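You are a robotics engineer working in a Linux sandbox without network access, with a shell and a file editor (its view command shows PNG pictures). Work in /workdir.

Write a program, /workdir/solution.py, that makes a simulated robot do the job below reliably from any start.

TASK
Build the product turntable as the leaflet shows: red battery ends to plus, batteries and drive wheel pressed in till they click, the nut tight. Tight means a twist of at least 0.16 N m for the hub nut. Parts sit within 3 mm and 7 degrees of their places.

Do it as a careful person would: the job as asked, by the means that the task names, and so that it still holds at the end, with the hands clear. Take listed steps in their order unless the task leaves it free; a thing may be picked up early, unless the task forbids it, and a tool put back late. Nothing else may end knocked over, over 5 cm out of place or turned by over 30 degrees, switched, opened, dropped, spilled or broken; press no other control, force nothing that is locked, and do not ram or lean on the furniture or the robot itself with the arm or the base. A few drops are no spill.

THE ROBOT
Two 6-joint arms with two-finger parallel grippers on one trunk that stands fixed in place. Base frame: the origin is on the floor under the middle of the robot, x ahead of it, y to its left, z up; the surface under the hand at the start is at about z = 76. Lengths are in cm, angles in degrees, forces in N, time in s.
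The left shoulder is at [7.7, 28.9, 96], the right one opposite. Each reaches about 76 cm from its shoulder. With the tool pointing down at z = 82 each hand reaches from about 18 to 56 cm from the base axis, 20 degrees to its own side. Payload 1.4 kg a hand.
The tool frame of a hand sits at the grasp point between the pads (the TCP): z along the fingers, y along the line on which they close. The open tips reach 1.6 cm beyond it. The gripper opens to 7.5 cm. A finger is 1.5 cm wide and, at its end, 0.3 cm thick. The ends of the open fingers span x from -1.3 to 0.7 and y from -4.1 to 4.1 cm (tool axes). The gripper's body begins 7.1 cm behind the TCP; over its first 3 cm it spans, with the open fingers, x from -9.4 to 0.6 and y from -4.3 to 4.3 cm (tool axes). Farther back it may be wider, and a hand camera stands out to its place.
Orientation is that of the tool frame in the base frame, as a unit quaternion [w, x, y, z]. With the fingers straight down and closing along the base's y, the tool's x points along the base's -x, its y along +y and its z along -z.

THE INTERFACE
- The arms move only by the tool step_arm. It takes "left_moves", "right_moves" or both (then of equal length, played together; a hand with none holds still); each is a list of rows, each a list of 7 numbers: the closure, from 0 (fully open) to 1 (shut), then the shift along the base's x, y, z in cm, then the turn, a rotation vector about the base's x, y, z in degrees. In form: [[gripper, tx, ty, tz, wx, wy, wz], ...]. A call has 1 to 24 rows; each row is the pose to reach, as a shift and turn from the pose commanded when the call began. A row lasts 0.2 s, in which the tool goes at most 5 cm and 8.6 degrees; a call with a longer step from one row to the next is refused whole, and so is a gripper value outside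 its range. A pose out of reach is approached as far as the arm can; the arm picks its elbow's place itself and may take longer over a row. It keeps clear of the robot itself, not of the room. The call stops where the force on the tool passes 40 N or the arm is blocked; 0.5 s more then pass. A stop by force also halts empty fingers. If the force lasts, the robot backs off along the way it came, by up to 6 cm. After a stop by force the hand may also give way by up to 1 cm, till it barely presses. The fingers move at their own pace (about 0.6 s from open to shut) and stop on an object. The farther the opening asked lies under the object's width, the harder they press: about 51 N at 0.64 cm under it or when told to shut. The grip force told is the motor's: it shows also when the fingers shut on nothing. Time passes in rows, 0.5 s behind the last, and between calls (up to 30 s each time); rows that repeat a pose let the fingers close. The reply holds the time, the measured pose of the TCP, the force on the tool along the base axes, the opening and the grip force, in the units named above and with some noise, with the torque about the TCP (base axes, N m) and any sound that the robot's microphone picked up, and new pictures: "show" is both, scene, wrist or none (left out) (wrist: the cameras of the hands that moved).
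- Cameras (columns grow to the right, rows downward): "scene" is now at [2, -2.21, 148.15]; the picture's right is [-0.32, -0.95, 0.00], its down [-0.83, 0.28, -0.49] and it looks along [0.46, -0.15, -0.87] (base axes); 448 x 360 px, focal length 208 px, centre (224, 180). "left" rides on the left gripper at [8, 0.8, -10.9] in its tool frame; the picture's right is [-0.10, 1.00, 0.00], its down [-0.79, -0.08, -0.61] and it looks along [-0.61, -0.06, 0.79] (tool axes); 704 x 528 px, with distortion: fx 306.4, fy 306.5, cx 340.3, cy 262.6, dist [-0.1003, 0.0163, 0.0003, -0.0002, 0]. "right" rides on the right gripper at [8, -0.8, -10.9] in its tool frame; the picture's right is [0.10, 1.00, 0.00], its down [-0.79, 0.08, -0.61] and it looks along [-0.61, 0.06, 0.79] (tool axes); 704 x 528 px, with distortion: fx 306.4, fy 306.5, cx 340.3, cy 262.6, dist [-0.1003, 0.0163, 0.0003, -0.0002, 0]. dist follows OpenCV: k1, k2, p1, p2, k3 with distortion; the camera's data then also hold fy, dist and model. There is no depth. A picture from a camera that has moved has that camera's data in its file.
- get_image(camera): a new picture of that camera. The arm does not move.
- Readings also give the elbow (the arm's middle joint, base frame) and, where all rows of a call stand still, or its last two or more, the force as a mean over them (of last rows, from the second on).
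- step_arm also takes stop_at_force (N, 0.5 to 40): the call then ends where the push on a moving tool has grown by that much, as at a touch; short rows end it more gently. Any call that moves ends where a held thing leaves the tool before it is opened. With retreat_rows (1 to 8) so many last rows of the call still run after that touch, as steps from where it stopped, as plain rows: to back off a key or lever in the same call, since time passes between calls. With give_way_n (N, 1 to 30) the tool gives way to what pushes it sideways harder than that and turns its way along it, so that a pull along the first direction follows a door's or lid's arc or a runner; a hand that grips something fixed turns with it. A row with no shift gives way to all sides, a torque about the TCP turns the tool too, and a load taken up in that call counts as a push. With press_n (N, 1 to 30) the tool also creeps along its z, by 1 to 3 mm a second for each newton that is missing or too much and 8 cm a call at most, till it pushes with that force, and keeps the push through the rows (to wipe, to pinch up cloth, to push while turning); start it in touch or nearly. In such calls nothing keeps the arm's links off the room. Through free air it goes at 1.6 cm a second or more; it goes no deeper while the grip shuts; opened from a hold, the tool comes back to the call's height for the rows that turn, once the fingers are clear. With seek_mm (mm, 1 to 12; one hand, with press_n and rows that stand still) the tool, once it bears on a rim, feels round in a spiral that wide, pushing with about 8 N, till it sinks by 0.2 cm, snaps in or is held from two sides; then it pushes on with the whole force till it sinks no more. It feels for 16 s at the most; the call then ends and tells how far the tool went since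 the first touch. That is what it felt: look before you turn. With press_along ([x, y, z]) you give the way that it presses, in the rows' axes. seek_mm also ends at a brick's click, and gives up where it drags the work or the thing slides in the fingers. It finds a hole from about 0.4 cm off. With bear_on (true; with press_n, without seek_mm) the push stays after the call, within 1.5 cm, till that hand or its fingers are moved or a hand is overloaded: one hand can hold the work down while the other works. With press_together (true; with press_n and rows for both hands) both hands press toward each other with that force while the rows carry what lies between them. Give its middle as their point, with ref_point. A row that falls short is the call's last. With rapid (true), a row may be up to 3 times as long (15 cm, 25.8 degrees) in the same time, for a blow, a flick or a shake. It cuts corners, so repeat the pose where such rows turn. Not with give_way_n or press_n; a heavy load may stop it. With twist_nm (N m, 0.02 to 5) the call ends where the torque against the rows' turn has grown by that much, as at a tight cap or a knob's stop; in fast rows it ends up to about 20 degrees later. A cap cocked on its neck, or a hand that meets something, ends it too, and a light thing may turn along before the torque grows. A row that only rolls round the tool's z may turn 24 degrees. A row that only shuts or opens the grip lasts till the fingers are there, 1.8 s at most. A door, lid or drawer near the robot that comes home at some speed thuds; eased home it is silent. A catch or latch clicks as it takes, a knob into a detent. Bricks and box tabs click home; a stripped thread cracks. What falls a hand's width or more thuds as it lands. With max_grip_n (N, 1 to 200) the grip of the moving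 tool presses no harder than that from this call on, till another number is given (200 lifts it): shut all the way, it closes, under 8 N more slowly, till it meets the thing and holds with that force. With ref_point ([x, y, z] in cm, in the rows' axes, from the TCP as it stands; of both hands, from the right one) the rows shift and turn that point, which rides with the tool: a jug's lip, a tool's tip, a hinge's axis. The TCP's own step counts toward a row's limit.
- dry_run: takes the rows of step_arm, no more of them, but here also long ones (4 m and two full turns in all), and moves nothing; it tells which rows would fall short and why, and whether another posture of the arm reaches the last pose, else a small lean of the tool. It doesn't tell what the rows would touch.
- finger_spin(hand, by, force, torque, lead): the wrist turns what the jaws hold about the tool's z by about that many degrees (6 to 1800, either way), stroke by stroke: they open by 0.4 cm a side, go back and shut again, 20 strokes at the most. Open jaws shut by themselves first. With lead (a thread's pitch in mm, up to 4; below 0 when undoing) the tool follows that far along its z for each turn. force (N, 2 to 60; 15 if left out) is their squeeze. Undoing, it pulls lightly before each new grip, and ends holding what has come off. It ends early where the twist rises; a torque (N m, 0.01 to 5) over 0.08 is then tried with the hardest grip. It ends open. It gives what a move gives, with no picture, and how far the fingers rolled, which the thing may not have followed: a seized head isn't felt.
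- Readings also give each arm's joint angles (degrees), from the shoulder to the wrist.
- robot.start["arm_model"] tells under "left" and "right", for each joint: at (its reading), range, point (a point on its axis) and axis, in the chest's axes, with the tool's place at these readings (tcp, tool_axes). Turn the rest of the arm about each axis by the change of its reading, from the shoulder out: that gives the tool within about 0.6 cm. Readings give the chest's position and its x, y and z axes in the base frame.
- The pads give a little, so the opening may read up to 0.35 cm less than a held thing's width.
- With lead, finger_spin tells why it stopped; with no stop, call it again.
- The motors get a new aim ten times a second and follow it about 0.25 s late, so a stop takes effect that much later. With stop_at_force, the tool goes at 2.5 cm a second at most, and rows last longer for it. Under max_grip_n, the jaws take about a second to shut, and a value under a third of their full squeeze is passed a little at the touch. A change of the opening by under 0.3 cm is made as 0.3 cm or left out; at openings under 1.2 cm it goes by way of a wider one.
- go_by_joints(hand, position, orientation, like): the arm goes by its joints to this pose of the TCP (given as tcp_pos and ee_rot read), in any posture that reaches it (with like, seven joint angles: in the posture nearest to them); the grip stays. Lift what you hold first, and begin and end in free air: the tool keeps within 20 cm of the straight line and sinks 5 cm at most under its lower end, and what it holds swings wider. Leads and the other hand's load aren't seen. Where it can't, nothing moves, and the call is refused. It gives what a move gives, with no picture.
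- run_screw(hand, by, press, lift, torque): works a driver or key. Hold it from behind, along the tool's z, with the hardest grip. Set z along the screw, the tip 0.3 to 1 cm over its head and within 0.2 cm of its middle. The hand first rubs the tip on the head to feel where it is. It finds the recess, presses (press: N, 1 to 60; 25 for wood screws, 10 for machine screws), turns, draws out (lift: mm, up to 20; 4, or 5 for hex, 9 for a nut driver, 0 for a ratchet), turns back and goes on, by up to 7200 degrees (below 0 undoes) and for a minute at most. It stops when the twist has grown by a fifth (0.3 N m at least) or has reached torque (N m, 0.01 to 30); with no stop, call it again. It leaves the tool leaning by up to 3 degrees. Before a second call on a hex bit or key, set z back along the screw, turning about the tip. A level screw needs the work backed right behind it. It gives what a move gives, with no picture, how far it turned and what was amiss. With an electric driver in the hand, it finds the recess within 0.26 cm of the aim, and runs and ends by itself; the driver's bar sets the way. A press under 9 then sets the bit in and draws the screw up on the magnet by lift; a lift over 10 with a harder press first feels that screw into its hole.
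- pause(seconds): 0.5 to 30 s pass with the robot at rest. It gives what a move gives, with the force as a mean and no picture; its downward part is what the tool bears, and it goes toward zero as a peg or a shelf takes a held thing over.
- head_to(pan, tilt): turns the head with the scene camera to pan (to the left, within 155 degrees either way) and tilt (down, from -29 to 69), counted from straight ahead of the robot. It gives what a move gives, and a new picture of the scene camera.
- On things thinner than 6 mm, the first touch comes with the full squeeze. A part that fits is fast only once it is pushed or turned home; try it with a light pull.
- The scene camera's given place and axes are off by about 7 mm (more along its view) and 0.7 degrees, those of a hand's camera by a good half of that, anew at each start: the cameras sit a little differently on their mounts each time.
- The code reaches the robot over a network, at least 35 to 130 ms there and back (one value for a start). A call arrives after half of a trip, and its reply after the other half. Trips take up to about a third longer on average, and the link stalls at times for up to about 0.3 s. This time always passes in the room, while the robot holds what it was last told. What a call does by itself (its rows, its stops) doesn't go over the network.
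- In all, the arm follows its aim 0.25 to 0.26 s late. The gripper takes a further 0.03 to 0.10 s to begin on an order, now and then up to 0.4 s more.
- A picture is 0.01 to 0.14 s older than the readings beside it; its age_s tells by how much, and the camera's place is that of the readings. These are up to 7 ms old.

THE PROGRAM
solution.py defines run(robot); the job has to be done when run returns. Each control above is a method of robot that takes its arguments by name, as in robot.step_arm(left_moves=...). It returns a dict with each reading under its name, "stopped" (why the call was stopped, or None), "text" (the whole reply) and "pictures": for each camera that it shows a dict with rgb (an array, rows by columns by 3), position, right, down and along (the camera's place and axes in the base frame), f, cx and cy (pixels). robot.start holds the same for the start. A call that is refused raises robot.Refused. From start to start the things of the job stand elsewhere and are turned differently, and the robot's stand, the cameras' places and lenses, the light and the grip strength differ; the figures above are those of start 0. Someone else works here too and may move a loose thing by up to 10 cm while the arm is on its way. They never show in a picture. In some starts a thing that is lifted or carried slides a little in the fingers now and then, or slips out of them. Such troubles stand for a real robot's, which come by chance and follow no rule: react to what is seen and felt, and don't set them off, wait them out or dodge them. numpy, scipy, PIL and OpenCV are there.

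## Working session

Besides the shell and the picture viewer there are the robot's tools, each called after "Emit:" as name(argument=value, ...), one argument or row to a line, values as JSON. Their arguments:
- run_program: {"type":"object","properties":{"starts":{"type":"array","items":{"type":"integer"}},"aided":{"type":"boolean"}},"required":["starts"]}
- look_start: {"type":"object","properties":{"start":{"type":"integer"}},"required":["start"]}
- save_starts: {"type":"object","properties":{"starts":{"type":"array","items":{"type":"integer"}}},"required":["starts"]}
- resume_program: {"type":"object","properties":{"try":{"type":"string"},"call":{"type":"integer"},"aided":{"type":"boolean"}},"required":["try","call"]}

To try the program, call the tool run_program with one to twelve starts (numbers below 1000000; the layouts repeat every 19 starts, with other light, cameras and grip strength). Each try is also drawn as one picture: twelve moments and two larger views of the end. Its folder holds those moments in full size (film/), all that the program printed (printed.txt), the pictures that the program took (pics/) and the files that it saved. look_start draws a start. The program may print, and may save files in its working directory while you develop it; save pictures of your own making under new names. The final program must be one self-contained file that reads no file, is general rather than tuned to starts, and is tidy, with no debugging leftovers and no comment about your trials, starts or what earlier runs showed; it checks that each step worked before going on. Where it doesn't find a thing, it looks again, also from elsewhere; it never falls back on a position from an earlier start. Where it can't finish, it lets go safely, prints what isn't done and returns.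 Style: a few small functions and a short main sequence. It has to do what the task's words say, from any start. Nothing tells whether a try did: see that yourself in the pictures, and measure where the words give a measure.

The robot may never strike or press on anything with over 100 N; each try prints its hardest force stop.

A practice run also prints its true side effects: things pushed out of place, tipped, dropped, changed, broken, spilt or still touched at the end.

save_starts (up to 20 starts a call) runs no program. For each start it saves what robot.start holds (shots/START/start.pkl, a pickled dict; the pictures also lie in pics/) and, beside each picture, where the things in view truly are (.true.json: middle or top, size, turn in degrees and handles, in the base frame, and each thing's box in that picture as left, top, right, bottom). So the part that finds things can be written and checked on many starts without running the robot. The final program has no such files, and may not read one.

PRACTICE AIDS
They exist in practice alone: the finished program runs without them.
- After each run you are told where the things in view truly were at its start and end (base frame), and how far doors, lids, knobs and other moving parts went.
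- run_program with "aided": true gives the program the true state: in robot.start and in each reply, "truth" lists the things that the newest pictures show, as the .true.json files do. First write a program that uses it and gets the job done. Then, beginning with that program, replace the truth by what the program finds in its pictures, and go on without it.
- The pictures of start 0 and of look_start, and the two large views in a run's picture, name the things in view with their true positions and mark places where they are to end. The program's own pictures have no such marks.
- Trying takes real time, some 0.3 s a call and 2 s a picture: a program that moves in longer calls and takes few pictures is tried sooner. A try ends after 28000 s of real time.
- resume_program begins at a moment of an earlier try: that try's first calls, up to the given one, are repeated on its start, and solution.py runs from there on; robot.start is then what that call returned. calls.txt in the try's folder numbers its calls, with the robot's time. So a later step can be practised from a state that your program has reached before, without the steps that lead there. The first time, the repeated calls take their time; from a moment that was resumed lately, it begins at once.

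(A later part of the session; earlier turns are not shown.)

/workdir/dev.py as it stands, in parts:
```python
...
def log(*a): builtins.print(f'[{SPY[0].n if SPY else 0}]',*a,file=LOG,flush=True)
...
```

```bash
cd /workdir; cat > lg.sh <<'E'
#!/bin/sh
# lg.sh run from to [pattern]
awk -v a=$2 -v b=$3 '{n=substr($1,2)+0; if(n>=a&&n<=b) print}' runs/$1/log.txt | grep -E "${4:-.}" | sed -e 's/array(//g; s/np.float64//g; s/  */ /g; s/\[ /[/g; s/ \]/]/g' | cut -c1-${W:-190}
E
chmod +x lg.sh; W=230 ./lg.sh 029_start0 0 9999 'plan|sunk|peck|confirm|STATE|turns|stroke|PRINT|heard'
```

```text
[27] STATE 0 call 27 cpu 43 wall 88
[32] plan battery to 0 right grip 5 take 0.6 end 2.8 total 3.4 direct 3.4 [44.54 -9.4 78.59] [0.02 -1. 0.]
[56] sunk 0.42 [1.7 0.2 6.8] [-0.05 -0.04 0.42] [([-1.25, 2.68, 2.4]), 12)]
[58] >> step_arm None heard: snap
[61] STATE 1 call 61 cpu 45 wall 160
[65] plan battery to 0 right grip 12 take 0.4 end 3.6 total 4.0 direct 4.0 [39.1 -9.25 78.81] [0.02 -1. -0.02]
[97] sunk 0.46 [-2.3 -0.3 5.5] [0.04 -0.05 0.46] [([-1.25, 2.78, 2.]), 11), ([-1.25, -2.72, 2.4]), 3)]
[100] >> step_arm None heard: snap
[103] STATE 2 call 103 cpu 46 wall 224
[108] plan motor to 0 right grip 0 take 1.4 end 3.2 total 4.5 direct 4.5 [41.66 -16.47 78.51] [0. -0.01 1.]
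[134] sunk 0.17 [-6.8 -2.3 15.] [0.03 0.03 0.17] [([5.9, 0.2, 2.5]), 1)]
[138] confirm 0.77 [-0. 0.02 0.25] [0.05 -2.33 0.05] [([5.9, 0.1, 2.4]), 0)]
[138] STATE 3 call 138 cpu 50 wall 279
[143] plan drive wheel to 0 right grip 5 take 0.2 end 0.1 total 0.3 direct 0.3 [42.03 -16.48 80.31] [-0. -0. 1.]
[175] sunk 0.17 [-1.2 -0.1 6.5] [0.05 -0.06 0.17] [([5.9, 0.1, 3.8]), 1)]
[181] >> step_arm None heard: snap
[184] STATE 4 call 184 cpu 51 wall 347
[189] plan roller to 0 right grip 0 take 0.0 end 5.3 total 5.3 direct 5.3 [46.71 -13.22 80.21] [-0.89 0.45 0.01]
[217] sunk -0.05 [1. 0. 5.7] [0.11 0.02 -0.05] [([2.81, 5.35, 3.5]), 8)]
[221] confirm 0.93 [0. 0.01 0.06] [0.06 -0.06 -0.] [([2.71, 5.35, 3.4]), 0)]
[221] STATE 5 call 221 cpu 54 wall 395
[226] plan roller to 0 left grip 0 take 0.0 end 5.3 total 5.3 direct 5.3 [41.63 -4.61 80.24] [-0.02 1. 0.01]
[257] sunk -0.17 [1.6 -1.4 6.7] [0. -0.1 -0.17] [([2.71, 5.35, 3.4]), 0), ([-6. , -0.1, 3.4]), 9)]
[261] confirm 0.93 [-0.06 -0.02 0.06] [0.52 0.48 -0.4] [([2.71, 5.35, 3.4]), 0), ([-6.1 , -0.01, 3.4]), 23)]
[261] STATE 6 call 261 cpu 56 wall 441
[265] plan roller to 0 right grip 0 take 0.2 end 5.3 total 5.5 direct 5.5 [36.27 -13.57 80.2] [0.87 0.49 0.]
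[290] sunk 0.08 [0. -0.2 9.] [0.06 0.04 0.08] [([2.71, 5.35, 3.4]), 0), ([-6.1 , -0.01, 3.4]), 23), ([2.79, -5.25, 3.6]), 29)]
[294] confirm 0.94 [-0.02 -0.04 0.01] [0.01 -0.26 0.] [([2.71, 5.35, 3.4]), 0), ([-6.1 , -0.01, 3.4]), 23), ([2.79, -5.25, 3.4]), 24)]
[294] STATE 7 call 294 cpu 58 wall 481
[298] plan platter to 0 right grip 4 take 0.0 end 0.0 total 0.0 direct 0.0 [41.43 -10.6 81.44] [0.02 -0. 1.]
[327] sunk 2.44 [-1.3 -0.2 6.7] [0.12 0.01 2.44] [([-0.2, -0.1, 7.]), 0)]
[332] peck 2.42 [-2.2 0.7 5.4] [0.29 0.04 2.42] 
[337] peck 2.46 [1.2 -0.1 7.1] [-0.07 0.01 2.46] 
[342] peck 2.46 [1.6 0. 6.5] [0.34 0.1 2.45] 
[347] peck 2.45 [1.5 0.7 9.] [-0.01 -0.06 2.45] 
[352] peck 2.43 [1.2 -0.9 6.9] [0.01 0.14 2.43] 
[363] peck 0.33 [3.2 1.2 5.3] [0.26 -0.08 0.33] 
[367] confirm 0.85 [-0. 0. -0.] [-0.04 -0.06 -0.] [([0. , 0. , 4.9]), 0)]
[367] STATE 8 call 367 cpu 60 wall 579
[372] plan hub nut to 0 left grip 6 take 0.2 end 0.6 total 0.8 direct 0.8 [41.53 -10.57 84.76] [0.02 -0. 1.]
[403] sunk -0.18 [-2.2 3.4 4.8] [-0.09 0.1 -0.18] [([0., 0., 8.]), 0)]
[407] confirm 0.9 [-0.01 -0.08 -0.04] [0.07 0.36 0.] [([0., 0., 8.]), 0)]
[407] STATE nut call 407 cpu 62 wall 634
[407] stroke right 19 0
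[433] turns 0.50 2.82 [0.03 0.07 0.09 0.08 0.07 0.1 0.05 0.05 0.11 0.11 0.11 0.06 0.08 0.1 0.11 0.09 0.09 0.07] [([41.3, -11.6, 84.8], 99.0, 0), ([41.3, -11.6, 80.7], -91.0, 0)]
[460] turns 1.00 2.81 [0.09 0.04 0.08 0.08 0.06 0.07 0.09 0.06 0.07 0.05 0.06 0.07 0.06 0.13 0.13 0.02 0.06 0.09] [([41.3, -11.6, 84.7], -84.0, 0), ([41.3, -11.6, 80.7], -91.0, 0)]
[487] turns 1.50 2.81 [0.09 0.02 0.06 0.09 0.05 0.04 0.09 0.07 0.09 0.08 0.07 0.07 0.05 0.07 0.07 0.1 0.07 0.11] [([41.3, -11.6, 84.6], 95.0, 0), ([41.3, -11.6, 80.7], -91.0, 0)]
[513] turns 2.00 2.81 [0.05 0.05 0.03 0.06 0.1 0.06 0.05 0.06 0.05 0.01 0.08 0.05 0.1 0.1 0.05 0.05 0.06 0.1] [([41.3, -11.6, 84.6], -85.0, 0), ([41.3, -11.6, 80.7], -91.0, 0)]
[540] turns 2.50 2.81 [0.05 0.04 0.1 0.01 0.08 0.08 0.08 0.06 0.1 0. 0.04 0.07 0.06 0.11 0.09 0.07 0.05 0.08] [([41.3, -11.6, 84.5], 95.0, 0), ([41.3, -11.6, 80.7], -91.0, 0)]
[566] turns 3.00 2.81 [0.1 0.05 0.07 0.03 0.08 0.02 0.09 0.06 0.01 0.04 0.01 0.07 0.07 0.07 0.11 0.06 0.11 0.08] [([41.3, -11.6, 84.4], -85.0, 0), ([41.3, -11.6, 80.7], -91.0, 0)]
[592] turns 3.50 2.81 [0.1 0.08 0.02 0.04 0.06 0.11 0.06 0.07 0.09 0.08 0.06 0.06 0.07 0.1 0.06 0.04 0.08 0.07] [([41.3, -11.6, 84.4], 95.0, 0), ([41.3, -11.6, 80.7], -91.0, 0)]
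[618] turns 4.00 2.81 [0.1 0.1 0.08 0.03 0.04 0.1 0.09 0.07 0.09 0.08 0.11 0.07 0.07 0.11 0.07 0.09 0.07 0.06] [([41.3, -11.6, 84.3], -85.0, 0), ([41.3, -11.6, 80.7], -91.0, 0)]
[644] turns 4.50 2.81 [0.09 0.04 0.08 0.07 0.08 0.05 0.05 0.13 0.06 0.05 0.11 0.09 0.09 0.09 0.07 0.06 0.09 0.09] [([41.3, -11.6, 84.3], 95.0, 0), ([41.3, -11.6, 80.7], -91.0, 0)]
[672] turns 5.00 2.81 [0.07 0.03 0.09 0.04 0.1 0.1 0.06 0.1 0.06 0.08 0.06 0.08 0.07 0.07 0.08 0.09 0.08 0.07] [([41.3, -11.6, 84.2], -85.0, 0), ([41.3, -11.6, 80.7], -91.0, 0)]
[698] turns 5.50 2.81 [0.09 0.05 0.06 0.03 0.07 0.07 0.06 0.09 0.1 0.04 0.1 0.07 0.04 0.09 0.09 0.08 0.11 0.08] [([41.3, -11.6, 84.1], 95.0, 0), ([41.3, -11.6, 80.7], -91.0, 0)]
[724] turns 6.00 2.81 [0.1 -0.02 0.04 0.12 0.03 0.08 0.05 0.08 0.08 0.05 0.06 0.08 0.05 0.07 0.09 0.06 0.16 0.28] [([41.3, -11.6, 84.1], -83.0, 0), ([41.3, -11.6, 80.7], -91.0, 0)]
[733] turns 6.03 2.81 [0.36] [([41.3, -11.5, 84.1], -91.0, 0), ([41.3, -11.5, 80.7], -91.0, 0)]
[736] STATE 9 call 736 cpu 71 wall 1234
[740] plan plinth to 0 right grip 2 take 0.5 end 0.4 total 0.9 direct 0.9 [41.63 -10.33 83.74] [0.01 -0.02 1.]
[776] sunk -0.11 [0.8 1.4 8.8] [0.15 0.11 -0.11] [([-0.1, 0.1, 7.]), 0)]
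[780] confirm 0.85 [0.07 0.15 -0.1] [0.31 0. 0.25] [([-0.1, 0.2, 7.]), 0)]
[780] PRINT The turntable is built.
```

```bash
cd /workdir; ./lg.sh 029_start1 28 9999 'plan|sunk|peck|confirm|turns|stroke|PRINT|set down|see_part 0.[0-4]|fused'
```

```text
[32] fused [34.12 18.26 77.17] [-0.26 0.94 -0.22] 0.83 [([34.0, 18.8, 77.3], 107.0, 15)]
[32] plan battery to 0 right grip 21 take 0.4 end 3.3 total 3.7 direct 3.7 [27.21 -10.58 78.72] [0.25 0.97 0.]
[70] sunk -0.18 [-7.9 -8.6 22.6] [-0.03 0.03 -0.18] snap [([-1.24, 2.69, 1.9]), 3)]
[78] fused [41.44 4.22 78.32] [0.31 -0.95 -0.03] 0.79 [([41.7, 5.0, 78.3], -70.0, 0)]
[78] plan battery to 0 right grip 32 take 0.9 end 3.9 total 4.9 direct 4.9 [32.6 -11.59 78.86] [0.25 0.97 0.01]
[107] sunk 0.23 [-0.7 -0.3 7.2] [0.04 0.07 0.23] [([-1.24, 2.69, 1.9]), 2), ([-1.21, -2.74, 2.4]), 11)]
[117] fused [47.69 14.18 78.05] [-0.01 -0. 1.] 0.73 [([47.7, 15.0, 78.4], 77.0, 0)]
[117] plan motor to 0 left grip 4 take 0.1 end 1.5 total 1.7 direct 1.7 [31.42 -4.13 78.88] [0.01 -0.01 1.]
[119] see_part 0.0 [-0.05 -0.07 -0.22] 1.1
[119] PRINT Trying again: the motor isn't where it was.
[130] fused [47.68 14.22 77.97] [-0.01 -0. 1.] 0.73 [([47.7, 15.0, 78.4], 77.0, 0)]
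[130] plan motor to 0 left grip 4 take 0.2 end 1.7 total 1.9 direct 1.9 [31.77 -4.17 78.72] [0. -0.01 1.]
[132] see_part 0.0 [-0.04 -0.08 -0.17] 1.1
[132] PRINT Trying again: the motor isn't where it was.
[143] fused [47.65 14.17 78.03] [-0. 0. 1.] 0.71 [([47.7, 15.0, 78.4], 77.0, 0)]
[143] plan motor to 0 left grip 2 take -0.7 end 1.7 total 1.0 direct 1.0 [31.81 -4.22 78.73] [0. -0.01 1.]
[168] sunk 1.16 [0.5 -2.6 8.5] [0.07 -0.13 1.16] [([5.75, -0.01, 3.4]), 1)]
[173] peck 1.16 [1.2 -1.6 8.2] [0.22 -0.17 1.16] 
[180] peck 0.27 [1.3 0.1 6.4] [-0.18 -0.09 0.27] 
[184] confirm 0.77 [-0.07 0.02 0.2] [-0.36 -0.54 -0.] [([5.94, 0.04, 2.4]), 0)]
[188] fused [39.99 14.48 77.17] [0.01 -0. 1.] 0.96 [([39.9, 15.1, 77.3], 142.0, 0)]
[188] plan drive wheel to 0 left grip 4 take 0.1 end 0.1 total 0.1 direct 0.1 [31.64 -4.3 80.54] [0. 0. 1.]
[209] sunk 1.11 [3.2 -2. 9.] [0.09 -0.18 1.11] [([6.01, -0.25, 4.6]), 1)]
[214] peck 1.11 [1.8 -1.3 9.7] [0.22 -0.1 1.1] 
[221] peck 0.24 [3.1 -1.7 8.2] [-0.14 -0.12 0.24] 
[233] fused [36.58 5.42 78.2] [0.08 1. 0.01] 0.97 [([36.7, 6.1, 78.4], 87.0, 22)]
[233] plan roller to 0 right grip 0 take 0.0 end 5.4 total 5.4 direct 5.4 [25.6 -5.96 80.11] [-0.73 0.68 0.01]
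[264] sunk 0.09 [-0.8 -1. 10.6] [-0.07 0.12 0.09] [([2.77, 5.36, 3.6]), 31)]
[268] confirm 0.98 [0.05 0.04 0.03] [-0.03 -0.05 -0.] [([2.86, 5.38, 3.4]), 22)]
[273] fused [35.24 11.77 77.65] [-0.33 0.94 -0.02] 0.98 [([35.3, 12.4, 77.8], 112.0, 0)]
[273] plan roller to 0 right grip 0 take 0.3 end 5.5 total 5.8 direct 5.8 [28.75 -15.72 80.3] [0.25 0.97 0.02]
[304] sunk -0.09 [-2.6 -0.5 11.3] [-0.03 0.02 -0.09] [([-6.06, 0.04, 3.5]), 4), ([2.86, 5.38, 3.4]), 22)]
[308] confirm 0.94 [0.04 0.05 -0.01] [-0.14 -0.13 0.] [([-5.97, 0.06, 3.4]), 0), ([2.86, 5.38, 3.4]), 22)]
[312] fused [53.62 -16.02 77.51] [-0.01 -0.01 1.] 0.99 [([54.2, -14.7, 76.9], -163.0, 90)]
[312] plan roller to 12 right grip 1 take 1.9 end 2.8 total 17.3 direct inf [34.53 1.11 78.01] [-0.81 0.47 0.34]
[333] set down 0.21 [-1.6 -1.6 5.7]
[342] fused [35.94 0.14 77.81] [0. 0.01 1.] 0.98 [([36.3, 0.8, 77.7], -165.0, 90)]
[342] plan roller to 12 right grip 7 take 2.3 end 1.9 total 16.8 direct inf [34.53 1.11 78.01] [-0.81 0.47 0.34]
[364] set down 0.44 [-0.6 -0.5 5.6]
[373] fused [33.93 1.32 77.96] [-0.88 0.47 -0.11] 0.8 [([34.3, 2.0, 77.8], 151.0, 68)]
[373] plan roller to 0 right grip 0 take 0.0 end 5.3 total 5.3 direct 5.3 [36.04 -8.59 80.25] [-0.97 -0.24 -0.]
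[402] sunk -0.21 [-3.2 -1.4 8.8] [0.02 0.09 -0.21] [([2.79, -5.41, 3.4]), 58), ([-5.97, 0.06, 3.4]), 0), ([2.86, 5.38, 3.4]), 22)]
[406] confirm 0.95 [0.06 -0.04 0.03] [-0.26 0.27 -0.4] [([2.86, -5.29, 3.4]), 65), ([-5.97, 0.06, 3.4]), 0), ([2.86, 5.38, 3.4]), 22)]
[411] fused [33.02 -31.69 78.14] [0.01 0.01 1.] 0.55 [([34.3, -30.7, 78.2], -179.0, 0)]
[411] plan platter to 0 right grip 4 take 0.0 end 0.0 total 0.0 direct 0.0 [30.25 -10.07 81.94] [0. -0.01 1.]
[440] sunk 2.16 [0.1 1.3 7.5] [0.02 0.01 2.16] [([0.14, -0.17, 7.1]), 1)]
[445] peck 2.15 [0.2 0.9 8.3] [0.12 -0.15 2.15] 
[450] peck 2.13 [0.7 0.6 8.9] [-0.07 0.01 2.13] 
[455] peck 2.17 [0.8 0.1 8.9] [0.02 0.1 2.17] 
[460] peck 2.13 [-1.1 0.6 7.9] [-0. -0.12 2.13] 
[465] peck 2.14 [0.1 -0.4 7.6] [-0.04 0.13 2.14] 
[470] peck 2.14 [1. 1.7 9.2] [0.07 -0.18 2.14] 
[489] sunk 2.07 [-0.3 0.9 9.8] [0.03 0.06 2.07] [([0.22, -0.05, 7.1]), 1)]
[494] peck 2.07 [0. 0.3 8.4] [0.17 -0.11 2.07] 
[499] peck 2.08 [0.7 1.3 8.6] [-0.19 0.06 2.08] 
[504] peck 2.09 [0.1 1.4 8.9] [0.01 0.08 2.09] 
[515] peck -0.07 [-0.4 0.7 8.1] [-0.08 -0.15 -0.07] 
[519] confirm 0.81 [-0. -0. -0.] [0.06 -0.07 -0.] [([0. , 0. , 4.9]), 0)]
[525] fused False False 0 []
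[535] fused [42.12 -8.86 77.9] [0.03 0.02 1.] 0.83 [([42.6, -7.9, 77.5], 104.0, 0)]
[535] plan hub nut to 0 right grip 4 take 0.0 end 0.0 total 0.1 direct 0.1 [30.23 -10.18 85.03] [0. -0.01 1.]
[543] PRINT Trying again: the right arm was stopped: stopped in row 10 (right hand): the held thing left the tool; the commanded pose is now the measured one.
[552] fused [42.16 -8.83 78.25] [0.01 0.07 1.] 0.81 [([42.7, -7.8, 77.5], 100.0, 0)]
[552] plan hub nut to 0 right grip 4 take 0.2 end -0.2 total -0.0 direct -0.0 [30.35 -10. 84.95] [-0. -0.01 1.]
[562] PRINT Trying again: the right arm was stopped: stopped in row 6 (right hand): the held thing left the tool; the commanded pose is now the measured one.
[573] fused [35.3 -9.53 85.48] [0.6 0.05 0.8] 0.29 []
[583] fused [48.05 -3.36 78.] [0.19 0.02 0.98] 0.67 [([48.3, -2.4, 77.5], 158.0, 180)]
[583] plan hub nut to 0 right grip 7 take 1.2 end 0.4 total 1.6 direct 1.6 [30.28 -10.03 84.9] [0. -0.01 1.]
[614] sunk -0.12 [3.9 -1. 8.3] [0. 0.2 -0.12] [([-0.02, 0.1 , 8.7]), 174)]
[618] confirm 0.3 [-0.2 0.69 -0.06] [-1.66 1.26 -0.13] [([1.06, 3.43, 5.6]), 0)]
[620] confirm 0.23 [-0.33 0.33 -0.18] [-1.04 0.29 -0.41] [([1.06, 3.43, 5.6]), 0)]
[622] confirm 0.53 [-0.47 0. -0.27] [-1.57 -1.06 0.08] [([1.06, 3.43, 5.6]), 0)]
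[622] stroke right 19 0
[628] PRINT Stopped: the hub nut isn't between the fingers. Not done: hub nut, plinth.
```

```bash
cd /workdir && wc -l src/*.py dev.py && cat src/a_geom.py src/b_view.py src/c_chain.py src/c_gripper.py
```

```text
   90 src/a_geom.py
  193 src/b_view.py
   54 src/c_chain.py
   50 src/c_gripper.py
  128 src/d_models.py
   66 src/d_sorts.py
  127 src/e_find.py
  193 src/f_arm.py
   63 src/g_calibrate.py
  176 src/h_bench.py
   66 src/i_plan.py
  153 src/j_handle.py
   62 src/k_nut.py
   51 src/z_main.py
   71 dev.py
 1543 total
from collections import namedtuple
from contextlib import suppress
from copy import copy

import cv2
import numpy as np
from numpy.linalg import inv, norm
from scipy.optimize import least_squares
from scipy.spatial import cKDTree
from scipy.spatial.transform import Rotation

X, Y, Z = np.eye(3)
TABLE = 76.0  # the height of the table
LEVEL = 76.8  # about the height on which the parts lie


# ---------------------------------------------------------------- geometry

def unit(v):
    v = np.asarray(v, float)
    return v / (norm(v, axis=-1, keepdims=True) + 1e-12)


def dot(a, b):
    return (a * b).sum(-1)


def rot(degrees):
    return cv2.Rodrigues(np.radians(np.asarray(degrees, float)))[0]


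def rotvec(R):
    return np.degrees(Rotation.from_matrix(R[:3, :3]).as_rotvec())


def pose(p=(0, 0, 0), R=np.eye(3)):
    T = np.eye(4)
    T[:3, :3], T[:3, 3] = R, p
    return T


def apply(T, points):
    return np.asarray(points, float) @ T[:3, :3].T + T[:3, 3]


def moved(T, shift):
    T = T.copy()
    T[..., :3, 3] += shift
    return T


def turned(degrees):
    return pose(R=rot(degrees))


def nudged(T, step):
    """T shifted by step[:3] and turned by step[3:] in its own axes."""
    return T @ pose(step[:3], rot(step[3:]))


def gap(A, B):
    """The step that nudges A onto B."""
    D = inv(A) @ B
    return np.r_[D[:3, 3], rotvec(D)]


def angle(a, b):
    return np.degrees(np.arccos(np.clip(dot(unit(a), unit(b)), -1, 1)))


def swing(a, b):
    """The smallest rotation that takes direction a to direction b."""
    axis = np.cross(a, b)
    if norm(axis) < 1e-9:
        axis = np.cross(a, [0.6, 0.64, 0.48])
    return rot(unit(axis) * angle(a, b))


def along(p, axis):
    """A pose at p whose z is the given axis."""
    return pose(p, swing(Z, unit(axis)))


def heading(degrees):
    return rot(Z * degrees)[:, 0]


def ring(radius, z, step):
    turn = np.linspace(0, 2 * np.pi, max(10, min(160, int(2 * np.pi * radius / step))), endpoint=False)
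    return np.c_[radius * np.cos(turn), radius * np.sin(turn), z + 0 * turn]


# ---------------------------------------------------------------- pictures and edge fitting

# A colour is the RGB direction in which a face stands out from what lies around it.
LIGHT, DARK, ANY = np.full(3, 0.33), np.full(3, -0.33), np.zeros(3)
WHITE, RED, YELLOW, GOLD, TEAL = np.array([[-0.1, 0.3, 0.6], [0.7, -0.6, -0.1], [0.3, 0.4, -0.7], [0.5, 0.15, -0.7], [-0.7, 0.2, 0.5]])


class View:
    """One picture with its lens and the camera's pose T."""

    def __init__(self, picture, gains=1.0):
        self.rgb = picture["rgb"]
        self.smooth = cv2.GaussianBlur((self.rgb * gains).astype(np.float32), (0, 0), 0.6)
        axes = np.array([picture["right"], picture["down"], picture["along"]]).T
        self.T = pose(picture["position"], Rotation.from_matrix(axes).as_matrix())
        self.f = np.array([picture["f"], picture.get("fy", picture["f"])])
        self.centre = np.array([picture["cx"], picture["cy"]])
        self.k = picture.get("dist", (0.0, 0.0))
        self.hidden = np.zeros(self.rgb.shape[:2], np.uint8)

    def _bulge(self, xy):
        r2 = np.minimum((xy ** 2).sum(-1, keepdims=True), 4.0)
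        return 1 + self.k[0] * r2 + self.k[1] * r2 ** 2

    def pixels(self, in_camera):
        xy = in_camera[..., :2] / np.maximum(in_camera[..., 2:], 0.2)
        return xy * self._bulge(xy) * self.f + self.centre

    def project(self, points):
        return self.pixels(apply(inv(self.T), points))

    def rays(self, uv):
        xy = bent = (np.asarray(uv, float) - self.centre) / self.f
        for _ in range(8):
            xy = bent / self._bulge(xy)
        return unit(np.concatenate([xy, np.ones_like(xy[..., :1])], -1)) @ self.T[:3, :3].T

    def at_height(self, uv, z):
        ray, eye = self.rays(uv), self.T[:3, 3]
        return eye + ray * (z - eye[2]) / np.minimum(ray[..., 2:], -1e-3)

    def shows(self, uv, border=4):
        height, width = self.hidden.shape
        u, v = np.clip(np.rint(np.moveaxis(uv, -1, 0)), -1, 9999).astype(int)
        inside = (u >= border) & (u < width - border) & (v >= border) & (v < height - border)
        return inside & (self.hidden[v.clip(0, height - 1), u.clip(0, width - 1)] == 0)

    def sample(self, uv, image=None):
        image = self.smooth if image is None else image
        flat = np.asarray(uv, np.float32).reshape(-1, 2)
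        grid = np.resize(flat, (len(flat) // 512 + 1, 512, 2))
        values = cv2.remap(image, grid, None, cv2.INTER_LINEAR, borderMode=cv2.BORDER_REPLICATE)
        return values.reshape(-1, *image.shape[2:])[:len(flat)].reshape(*np.shape(uv)[:-1], *image.shape[2:])

    def hide(self, points, margin=3):
        hull = cv2.convexHull(np.rint(self.project(points).clip(-3000, 3000)).astype(np.int32))
        cv2.fillConvexPoly(self.hidden, hull, 1)
        cv2.polylines(self.hidden, [hull], True, 1, 2 * margin + 1)


def edge(points, tangent, inward, contrast):
    """Edge samples as rows of: point, tangent, way into the face, the face's colour against its outside."""
    return np.hstack(np.broadcast_arrays(np.atleast_2d(points), tangent, inward, contrast)).astype(float)


def line_edge(a, b, inward, contrast, step=0.2):
    a, b = np.asarray(a, float), np.asarray(b, float)
    count = max(1, round(norm(b - a) / step) - 1)
    return edge(np.linspace(a, b, count + 2)[1:-1], unit(b - a), inward, contrast)


def circle_edge(centre, radius, contrast, step=0.25):
    turn = np.linspace(0, 2 * np.pi, max(12, int(2 * np.pi * radius / step)), endpoint=False)
    out = np.c_[np.cos(turn), np.sin(turn), 0 * turn]
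    return edge(centre + radius * out, np.cross(Z, out), -out, contrast)


def rectangle_edge(x0, x1, y0, y1, z, contrast):
    return np.vstack([line_edge([x0, y0, z], [x1, y0, z], Y, contrast), line_edge([x0, y1, z], [x1, y1, z], -Y, contrast),
                      line_edge([x0, y0, z], [x0, y1, z], X, contrast), line_edge([x1, y0, z], [x1, y1, z], -X, contrast)])


def placed(T, edges):
    R = T[:3, :3].T
    return np.hstack([apply(T, edges[:, :3]), edges[:, 3:6] @ R, edges[:, 6:9] @ R, edges[:, 9:]])


def box(x0, x1, y0, y1, z0, z1, T=np.eye(4)):
    """A solid as (pose of its middle, half sizes, whether it is round about its z)."""
    low, high = np.array([x0, y0, z0]), np.array([x1, y1, z1])
    return T @ pose((low + high) / 2), abs(high - low) / 2, False


def drum(radius, z0, z1, T=np.eye(4)):
    return T @ pose(Z * (z0 + z1) / 2), np.array([radius, radius, (z1 - z0) / 2]), True


def solids_at(T, solids):
    return [(T @ S, half, is_round) for S, half, is_round in solids]


def occluded(points, eye, solids):
    """Which points the solids hide from the eye."""
    result = np.zeros(len(points), bool)
    for T, half, is_round in solids:
        start = (points - T[:3, 3]) @ T[:3, :3]
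        way = unit((eye - points) @ T[:3, :3]) + 1e-9
        ends = np.sort([(-half - start) / way, (half - start) / way], axis=0)
        near, far = ends[0].max(1), ends[1].min(1)
        if is_round:
            a, b = (way[:, :2] ** 2).sum(1), (way * start)[:, :2].sum(1)
            root = np.sqrt(np.maximum(b * b - a * ((start[:, :2] ** 2).sum(1) - half[0] ** 2), 0))
            near, far = np.maximum(near, (-b - root) / a), np.minimum(far, (-b + root) / a)
        result |= far > np.maximum(near, 0) + 0.1
    return result


def in_picture(view, T, edges):
    """Pixels of the edge samples, their inward normals, and which of them can be seen."""
    edges = placed(inv(view.T) @ T, edges)
    uv = view.pixels(edges[:, :3])
    tangent = unit(view.pixels(edges[:, :3] + 0.01 * edges[:, 3:6]) - uv)
    normal = tangent[:, ::-1] * [1, -1]
    normal *= np.sign(((view.pixels(edges[:, :3] + 0.01 * edges[:, 6:9]) - uv) * normal).sum(1))[:, None]
    return uv, normal, view.shows(uv) & (edges[:, 2] > 2)


def edge_response(view, uv, normal, contrast, offsets):
    """How strongly each sample's edge shows at each offset along its normal."""
    spots = uv[:, None] + np.r_[offsets[0] - 1, offsets[0] - 0.5, offsets, offsets[-1] + 0.5, offsets[-1] + 1][:, None] * normal[:, None]
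    side = (normal[:, ::-1] * [1, -1])[:, None]
    profile = sum(view.sample(spots + k * side) for k in (-1.2, 0, 1.2)) / 3
    rise = profile[:, 4:] - profile[:, :-4]
    return np.where(contrast.any(1)[:, None], (rise * contrast[:, None]).sum(2), norm(rise, axis=2) / 1.73)


def match_edges(view, T, edges, reach):
    """For the samples that show: their points, the pixels found, the normals and a weight."""
    uv, normal, seen = in_picture(view, T, edges)
    uv, normal, edges = uv[seen], normal[seen], edges[seen]
    offsets = np.arange(-reach, reach + 0.25, 0.5)
    response = edge_response(view, uv, normal, edges[:, 9:], offsets)
    before, here, after = response[:, :-2], response[:, 1:-1], response[:, 2:]
    peaks = np.where((here >= before) & (here > after) & (here > 3), here, 0)
    pick = np.arange(len(uv)), (np.sqrt(peaks) * np.exp(-0.5 * (offsets[1:-1] / reach) ** 2)).argmax(1)
    curve = np.minimum(before[pick] - 2 * here[pick] + after[pick], -1e-6)
    shift = offsets[1:-1][pick[1]] + np.clip(0.25 * (before[pick] - after[pick]) / curve, -0.5, 0.5)
    return edges[:, :3], uv + shift[:, None] * normal, normal, peaks[pick] / (peaks[pick] + 10)


def fit_pose(views, model, T, slack, reaches=(6, 4, 3, 2, 2), prior=None):
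    """Fit a model's edges to the pictures. slack: how far each part of the pose may leave the prior.
    Returns the pose and the share of the visible edge samples that lie on a clear edge of the picture."""
    prior, slack = T if prior is None else prior, np.asarray(slack, float)
    for reach in reaches:
        found = [(v, *match_edges(v, T, model(apply(inv(T), v.T[:3, 3])), reach)) for v in views]
        weight = np.concatenate([f[4] for f in found])
        if len(weight) < 8:
            return T, 0.0

        def misfit(T):
            return np.concatenate([((v.project(apply(T, p)) - uv) * n).sum(1) for v, p, uv, n, _ in found])

        for _ in range(3):
            error = misfit(T)
            J = np.array([misfit(nudged(T, s)) - error for s in np.eye(6) * 0.01]).T / 0.01
            w = weight / (1 + (error / (0.25 * reach)) ** 2)
            step = np.linalg.solve(J.T * w @ J + np.diag(slack ** -2), gap(T, prior) / slack ** 2 - J.T @ (w * error))
            T = nudged(T, step)
    return T, float(np.mean(np.exp(-(misfit(T) / 1.1) ** 4) * np.minimum(weight / 0.55, 1) ** 2))


def best_shift(view, T, edges, reach):
    """The shift of the whole outline in the picture that lays it best on the picture's edges, and its score."""
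    uv, normal, seen = in_picture(view, T, edges)
    keep = np.flatnonzero(seen)[::max(1, seen.sum() // 250)]
    if len(keep) < 8:
        return np.zeros(2), 0.0
    steps = np.arange(-reach, reach + 1, 2.0)
    shifts = np.stack(np.meshgrid(steps, steps), -1).reshape(-1, 1, 2)
    rise = view.sample(uv[keep] + shifts + 1.5 * normal[keep]) - view.sample(uv[keep] + shifts - 1.5 * normal[keep])
    contrast = edges[keep, 9:]
    response = np.where(contrast.any(1), (rise * contrast).sum(2), norm(rise, axis=2) / 1.73)
    score = (np.tanh(response / 25) * view.shows(uv[keep] + shifts)).mean(1)
    return shifts[score.argmax(), 0], score.max()


def slid(view, T, shift):
    """T turned about the camera so that it appears shifted by so many pixels."""
    eye, uv = view.T[:3, 3], view.project(T[:3, 3])
    return pose(eye, swing(view.rays(uv), view.rays(uv + shift))) @ pose(-eye) @ T


# ---------------------------------------------------------------- the arms

JOINTS = [0, 1, 3, 4, 5, 6]


class Chain:
    """Forward and inverse kinematics of one arm: a turn, three parallel pitches, a wrist yaw and a roll."""

    def __init__(self, start, side):
        model, chest = start["arm_model"][side], np.array(start["chest position"])
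        self.rest, self.limits = np.array(model["at"])[JOINTS], np.array(model["range"])[JOINTS]
        self.points, self.axes = np.array(model["point"])[JOINTS] + chest, unit(np.array(model["axis"])[JOINTS])
        self.tool = pose(model["tcp"] + chest, Rotation.from_matrix(np.array(model["tool_axes"]).T).as_matrix())
        self.foot = self.points[0]
        wrist = self.points[5] + self.axes[5] * ((self.points[4] - self.points[5]) @ self.axes[5])
        self.wrist_in_tool = apply(inv(self.tool), wrist)
        self.axes_in_tool = self.axes @ self.tool[:3, :3]
        out = np.cross(self.axes[1], Z)
        self.bearing = np.arctan2(out[1], out[0])
        self.links = np.diff([0] + [p[2] + 1j * ((p - self.foot) @ out) for p in (*self.points[1:4], wrist)])
        self.yaw_axis = self.axes[4, 2] + 1j * (self.axes[4] @ out)
        self.limits[2, 0] = max(self.limits[2, 0], self.rest[2] - np.degrees(np.angle(self.links[2] / self.links[1])) + 14)
        self.hand = np.sign(self.axes[4] @ np.cross(self.axes[1], self.axes[5]))

    def forward(self, q):
        T = np.eye(4)
        for point, axis, turn in zip(self.points, self.axes, q - self.rest):
            R = rot(axis * turn)
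            T = T @ pose(point - R @ point, R)
        return T @ self.tool

    def inverse(self, T):
        """Joint angles for one tool pose or a stack of them; the elbow is stretched where a pose is out of reach."""
        R = T[..., :3, :3]
        wrist = R @ self.wrist_in_tool + T[..., :3, 3] - self.foot * [1, 1, 0]
        out, roll_axis, carried = unit(wrist * [1, 1, 0]), R @ self.axes_in_tool[5], R @ self.axes_in_tool[4]
        across = np.cross(Z, out)
        yaw_axis = self.hand * unit(np.cross(across, roll_axis))
        pitch = np.angle((yaw_axis[..., 2] + 1j * dot(yaw_axis, out)) / self.yaw_axis)
        shoulder, upper, fore, hand = self.links
        span = wrist[..., 2] + 1j * dot(wrist, out) - hand * np.exp(1j * pitch) - shoulder
        cosine = (abs(span) ** 2 - abs(upper) ** 2 - abs(fore) ** 2) / (2 * abs(upper * fore))
        elbow = np.arccos(np.clip(cosine, -1, 1)) - np.angle(fore / upper)
        lift = np.angle(span / (upper + fore * np.exp(1j * elbow)))
        turn = np.angle((out[..., 0] + 1j * out[..., 1]) * np.exp(-1j * self.bearing)) * self.axes[0, 2]
        yaw = -self.hand * (np.arcsin(dot(roll_axis, across)) - np.arcsin(self.axes[5] @ self.axes[1]))
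        roll = np.arctan2(dot(np.cross(yaw_axis, carried), roll_axis), dot(yaw_axis, carried))
        return (self.rest + np.degrees(np.stack([turn, lift, elbow, pitch - lift - elbow, yaw, roll], -1)) + 180) % 360 - 180

    def room(self, q):
        """How many degrees these joint angles stay off the limits."""
        return np.minimum(q - self.limits[:, 0], self.limits[:, 1] - q).min(-1)


# ---------------------------------------------------------------- the gripper

DOWN = np.diag([-1.0, 1.0, -1.0])
TIP, TIP_HALF, OPEN = 1.85, 0.76, 7.5
# A finger's outline as its camera sees it, in tool axes, with y counted from the finger's inner face.
FINGER_OUTSIDE = np.array([[0.68, 0.045, 1.6], [0.68, 0.26, 1.6], [0.72, 0.36, 0.9], [0.71, 0.52, 0], [0.7, 0.61, -0.5], [0.73, 0.73, -1.2],
                           [0.73, 1.16, -2.2], [0.73, 1.58, -3.2]])
FINGER_INSIDE = np.array([[-0.81, 0.045, 1.6], [-1.44, 0.045, 1], [-2.27, 0.065, 0], [-3.34, 0.145, -1.2], [-4.43, 0.215, -2.4]])
FINGER_ROOT = np.array([[-0.81, 0.2, 1.6], [0.73, 2.4, -5.4], [0.73, 0, -5.4], [-9, 0, -5.4], [-9, 2, -5.4]])
HAND_BLOCKS = np.array([[[-9.5, -4.8, -22], [1.5, 4.8, -5.6]], [[0, -3, -15], [10.5, 3, -9.3]]])


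def closure_for(width):
    return float(np.clip(1 - width / OPEN, 0, 1))


def finger_points(points, width, side):
    return (points + Y * width / 2) * [1, side, 1]


def block_corners(block):
    return np.array(np.meshgrid(*block.T)).reshape(3, -1).T


def finger_edges(width):
    found = []
    for side in (1, -1):
        outside, inside = (finger_points(p, width, side) for p in (FINGER_OUTSIDE, FINGER_INSIDE))
        found.append(line_edge(*outside[:2], -Z, DARK, 0.05))
        found += [line_edge(a, b, -side * Y, DARK) for a, b in zip(outside[1:], outside[2:])]
        found += [line_edge(a, b, side * Y, DARK) for a, b in zip(inside, inside[1:])]
    return np.vstack(found)


def gripper_corners(width):
    finger = np.vstack([[[x, y, TIP] for x in (TIP_HALF, -TIP_HALF) for y in (0, 0.25)], FINGER_OUTSIDE[-1:], FINGER_ROOT[1:]])
    return np.vstack([finger_points(finger, width, side) for side in (1, -1)] + [block_corners(b) for b in HAND_BLOCKS])


def gripper_distance(points, width, opening):
    """About how far points in tool axes lie outside the hand while it closes from the opening to the width."""
    x, y, up = points[..., 0], abs(points[..., 1]), TIP - points[..., 2]
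    outer = opening / 2 + np.interp(up, [0, 2.8, 7], [0.2, 0.66, 2.4])
    outside = np.stack([np.maximum(width / 2 - y, y - outer), np.maximum(x - TIP_HALF, -0.74 * (x + TIP_HALF + 0.92 * up)), np.maximum(-up, up - 9)])
    distance = norm(np.maximum(outside, 0), axis=0) + np.minimum(outside.max(0), 0)
    for low, high in HAND_BLOCKS:
        distance = np.minimum(distance, np.maximum(low - points, points - high).max(-1) - 0.5)
    return distance
```

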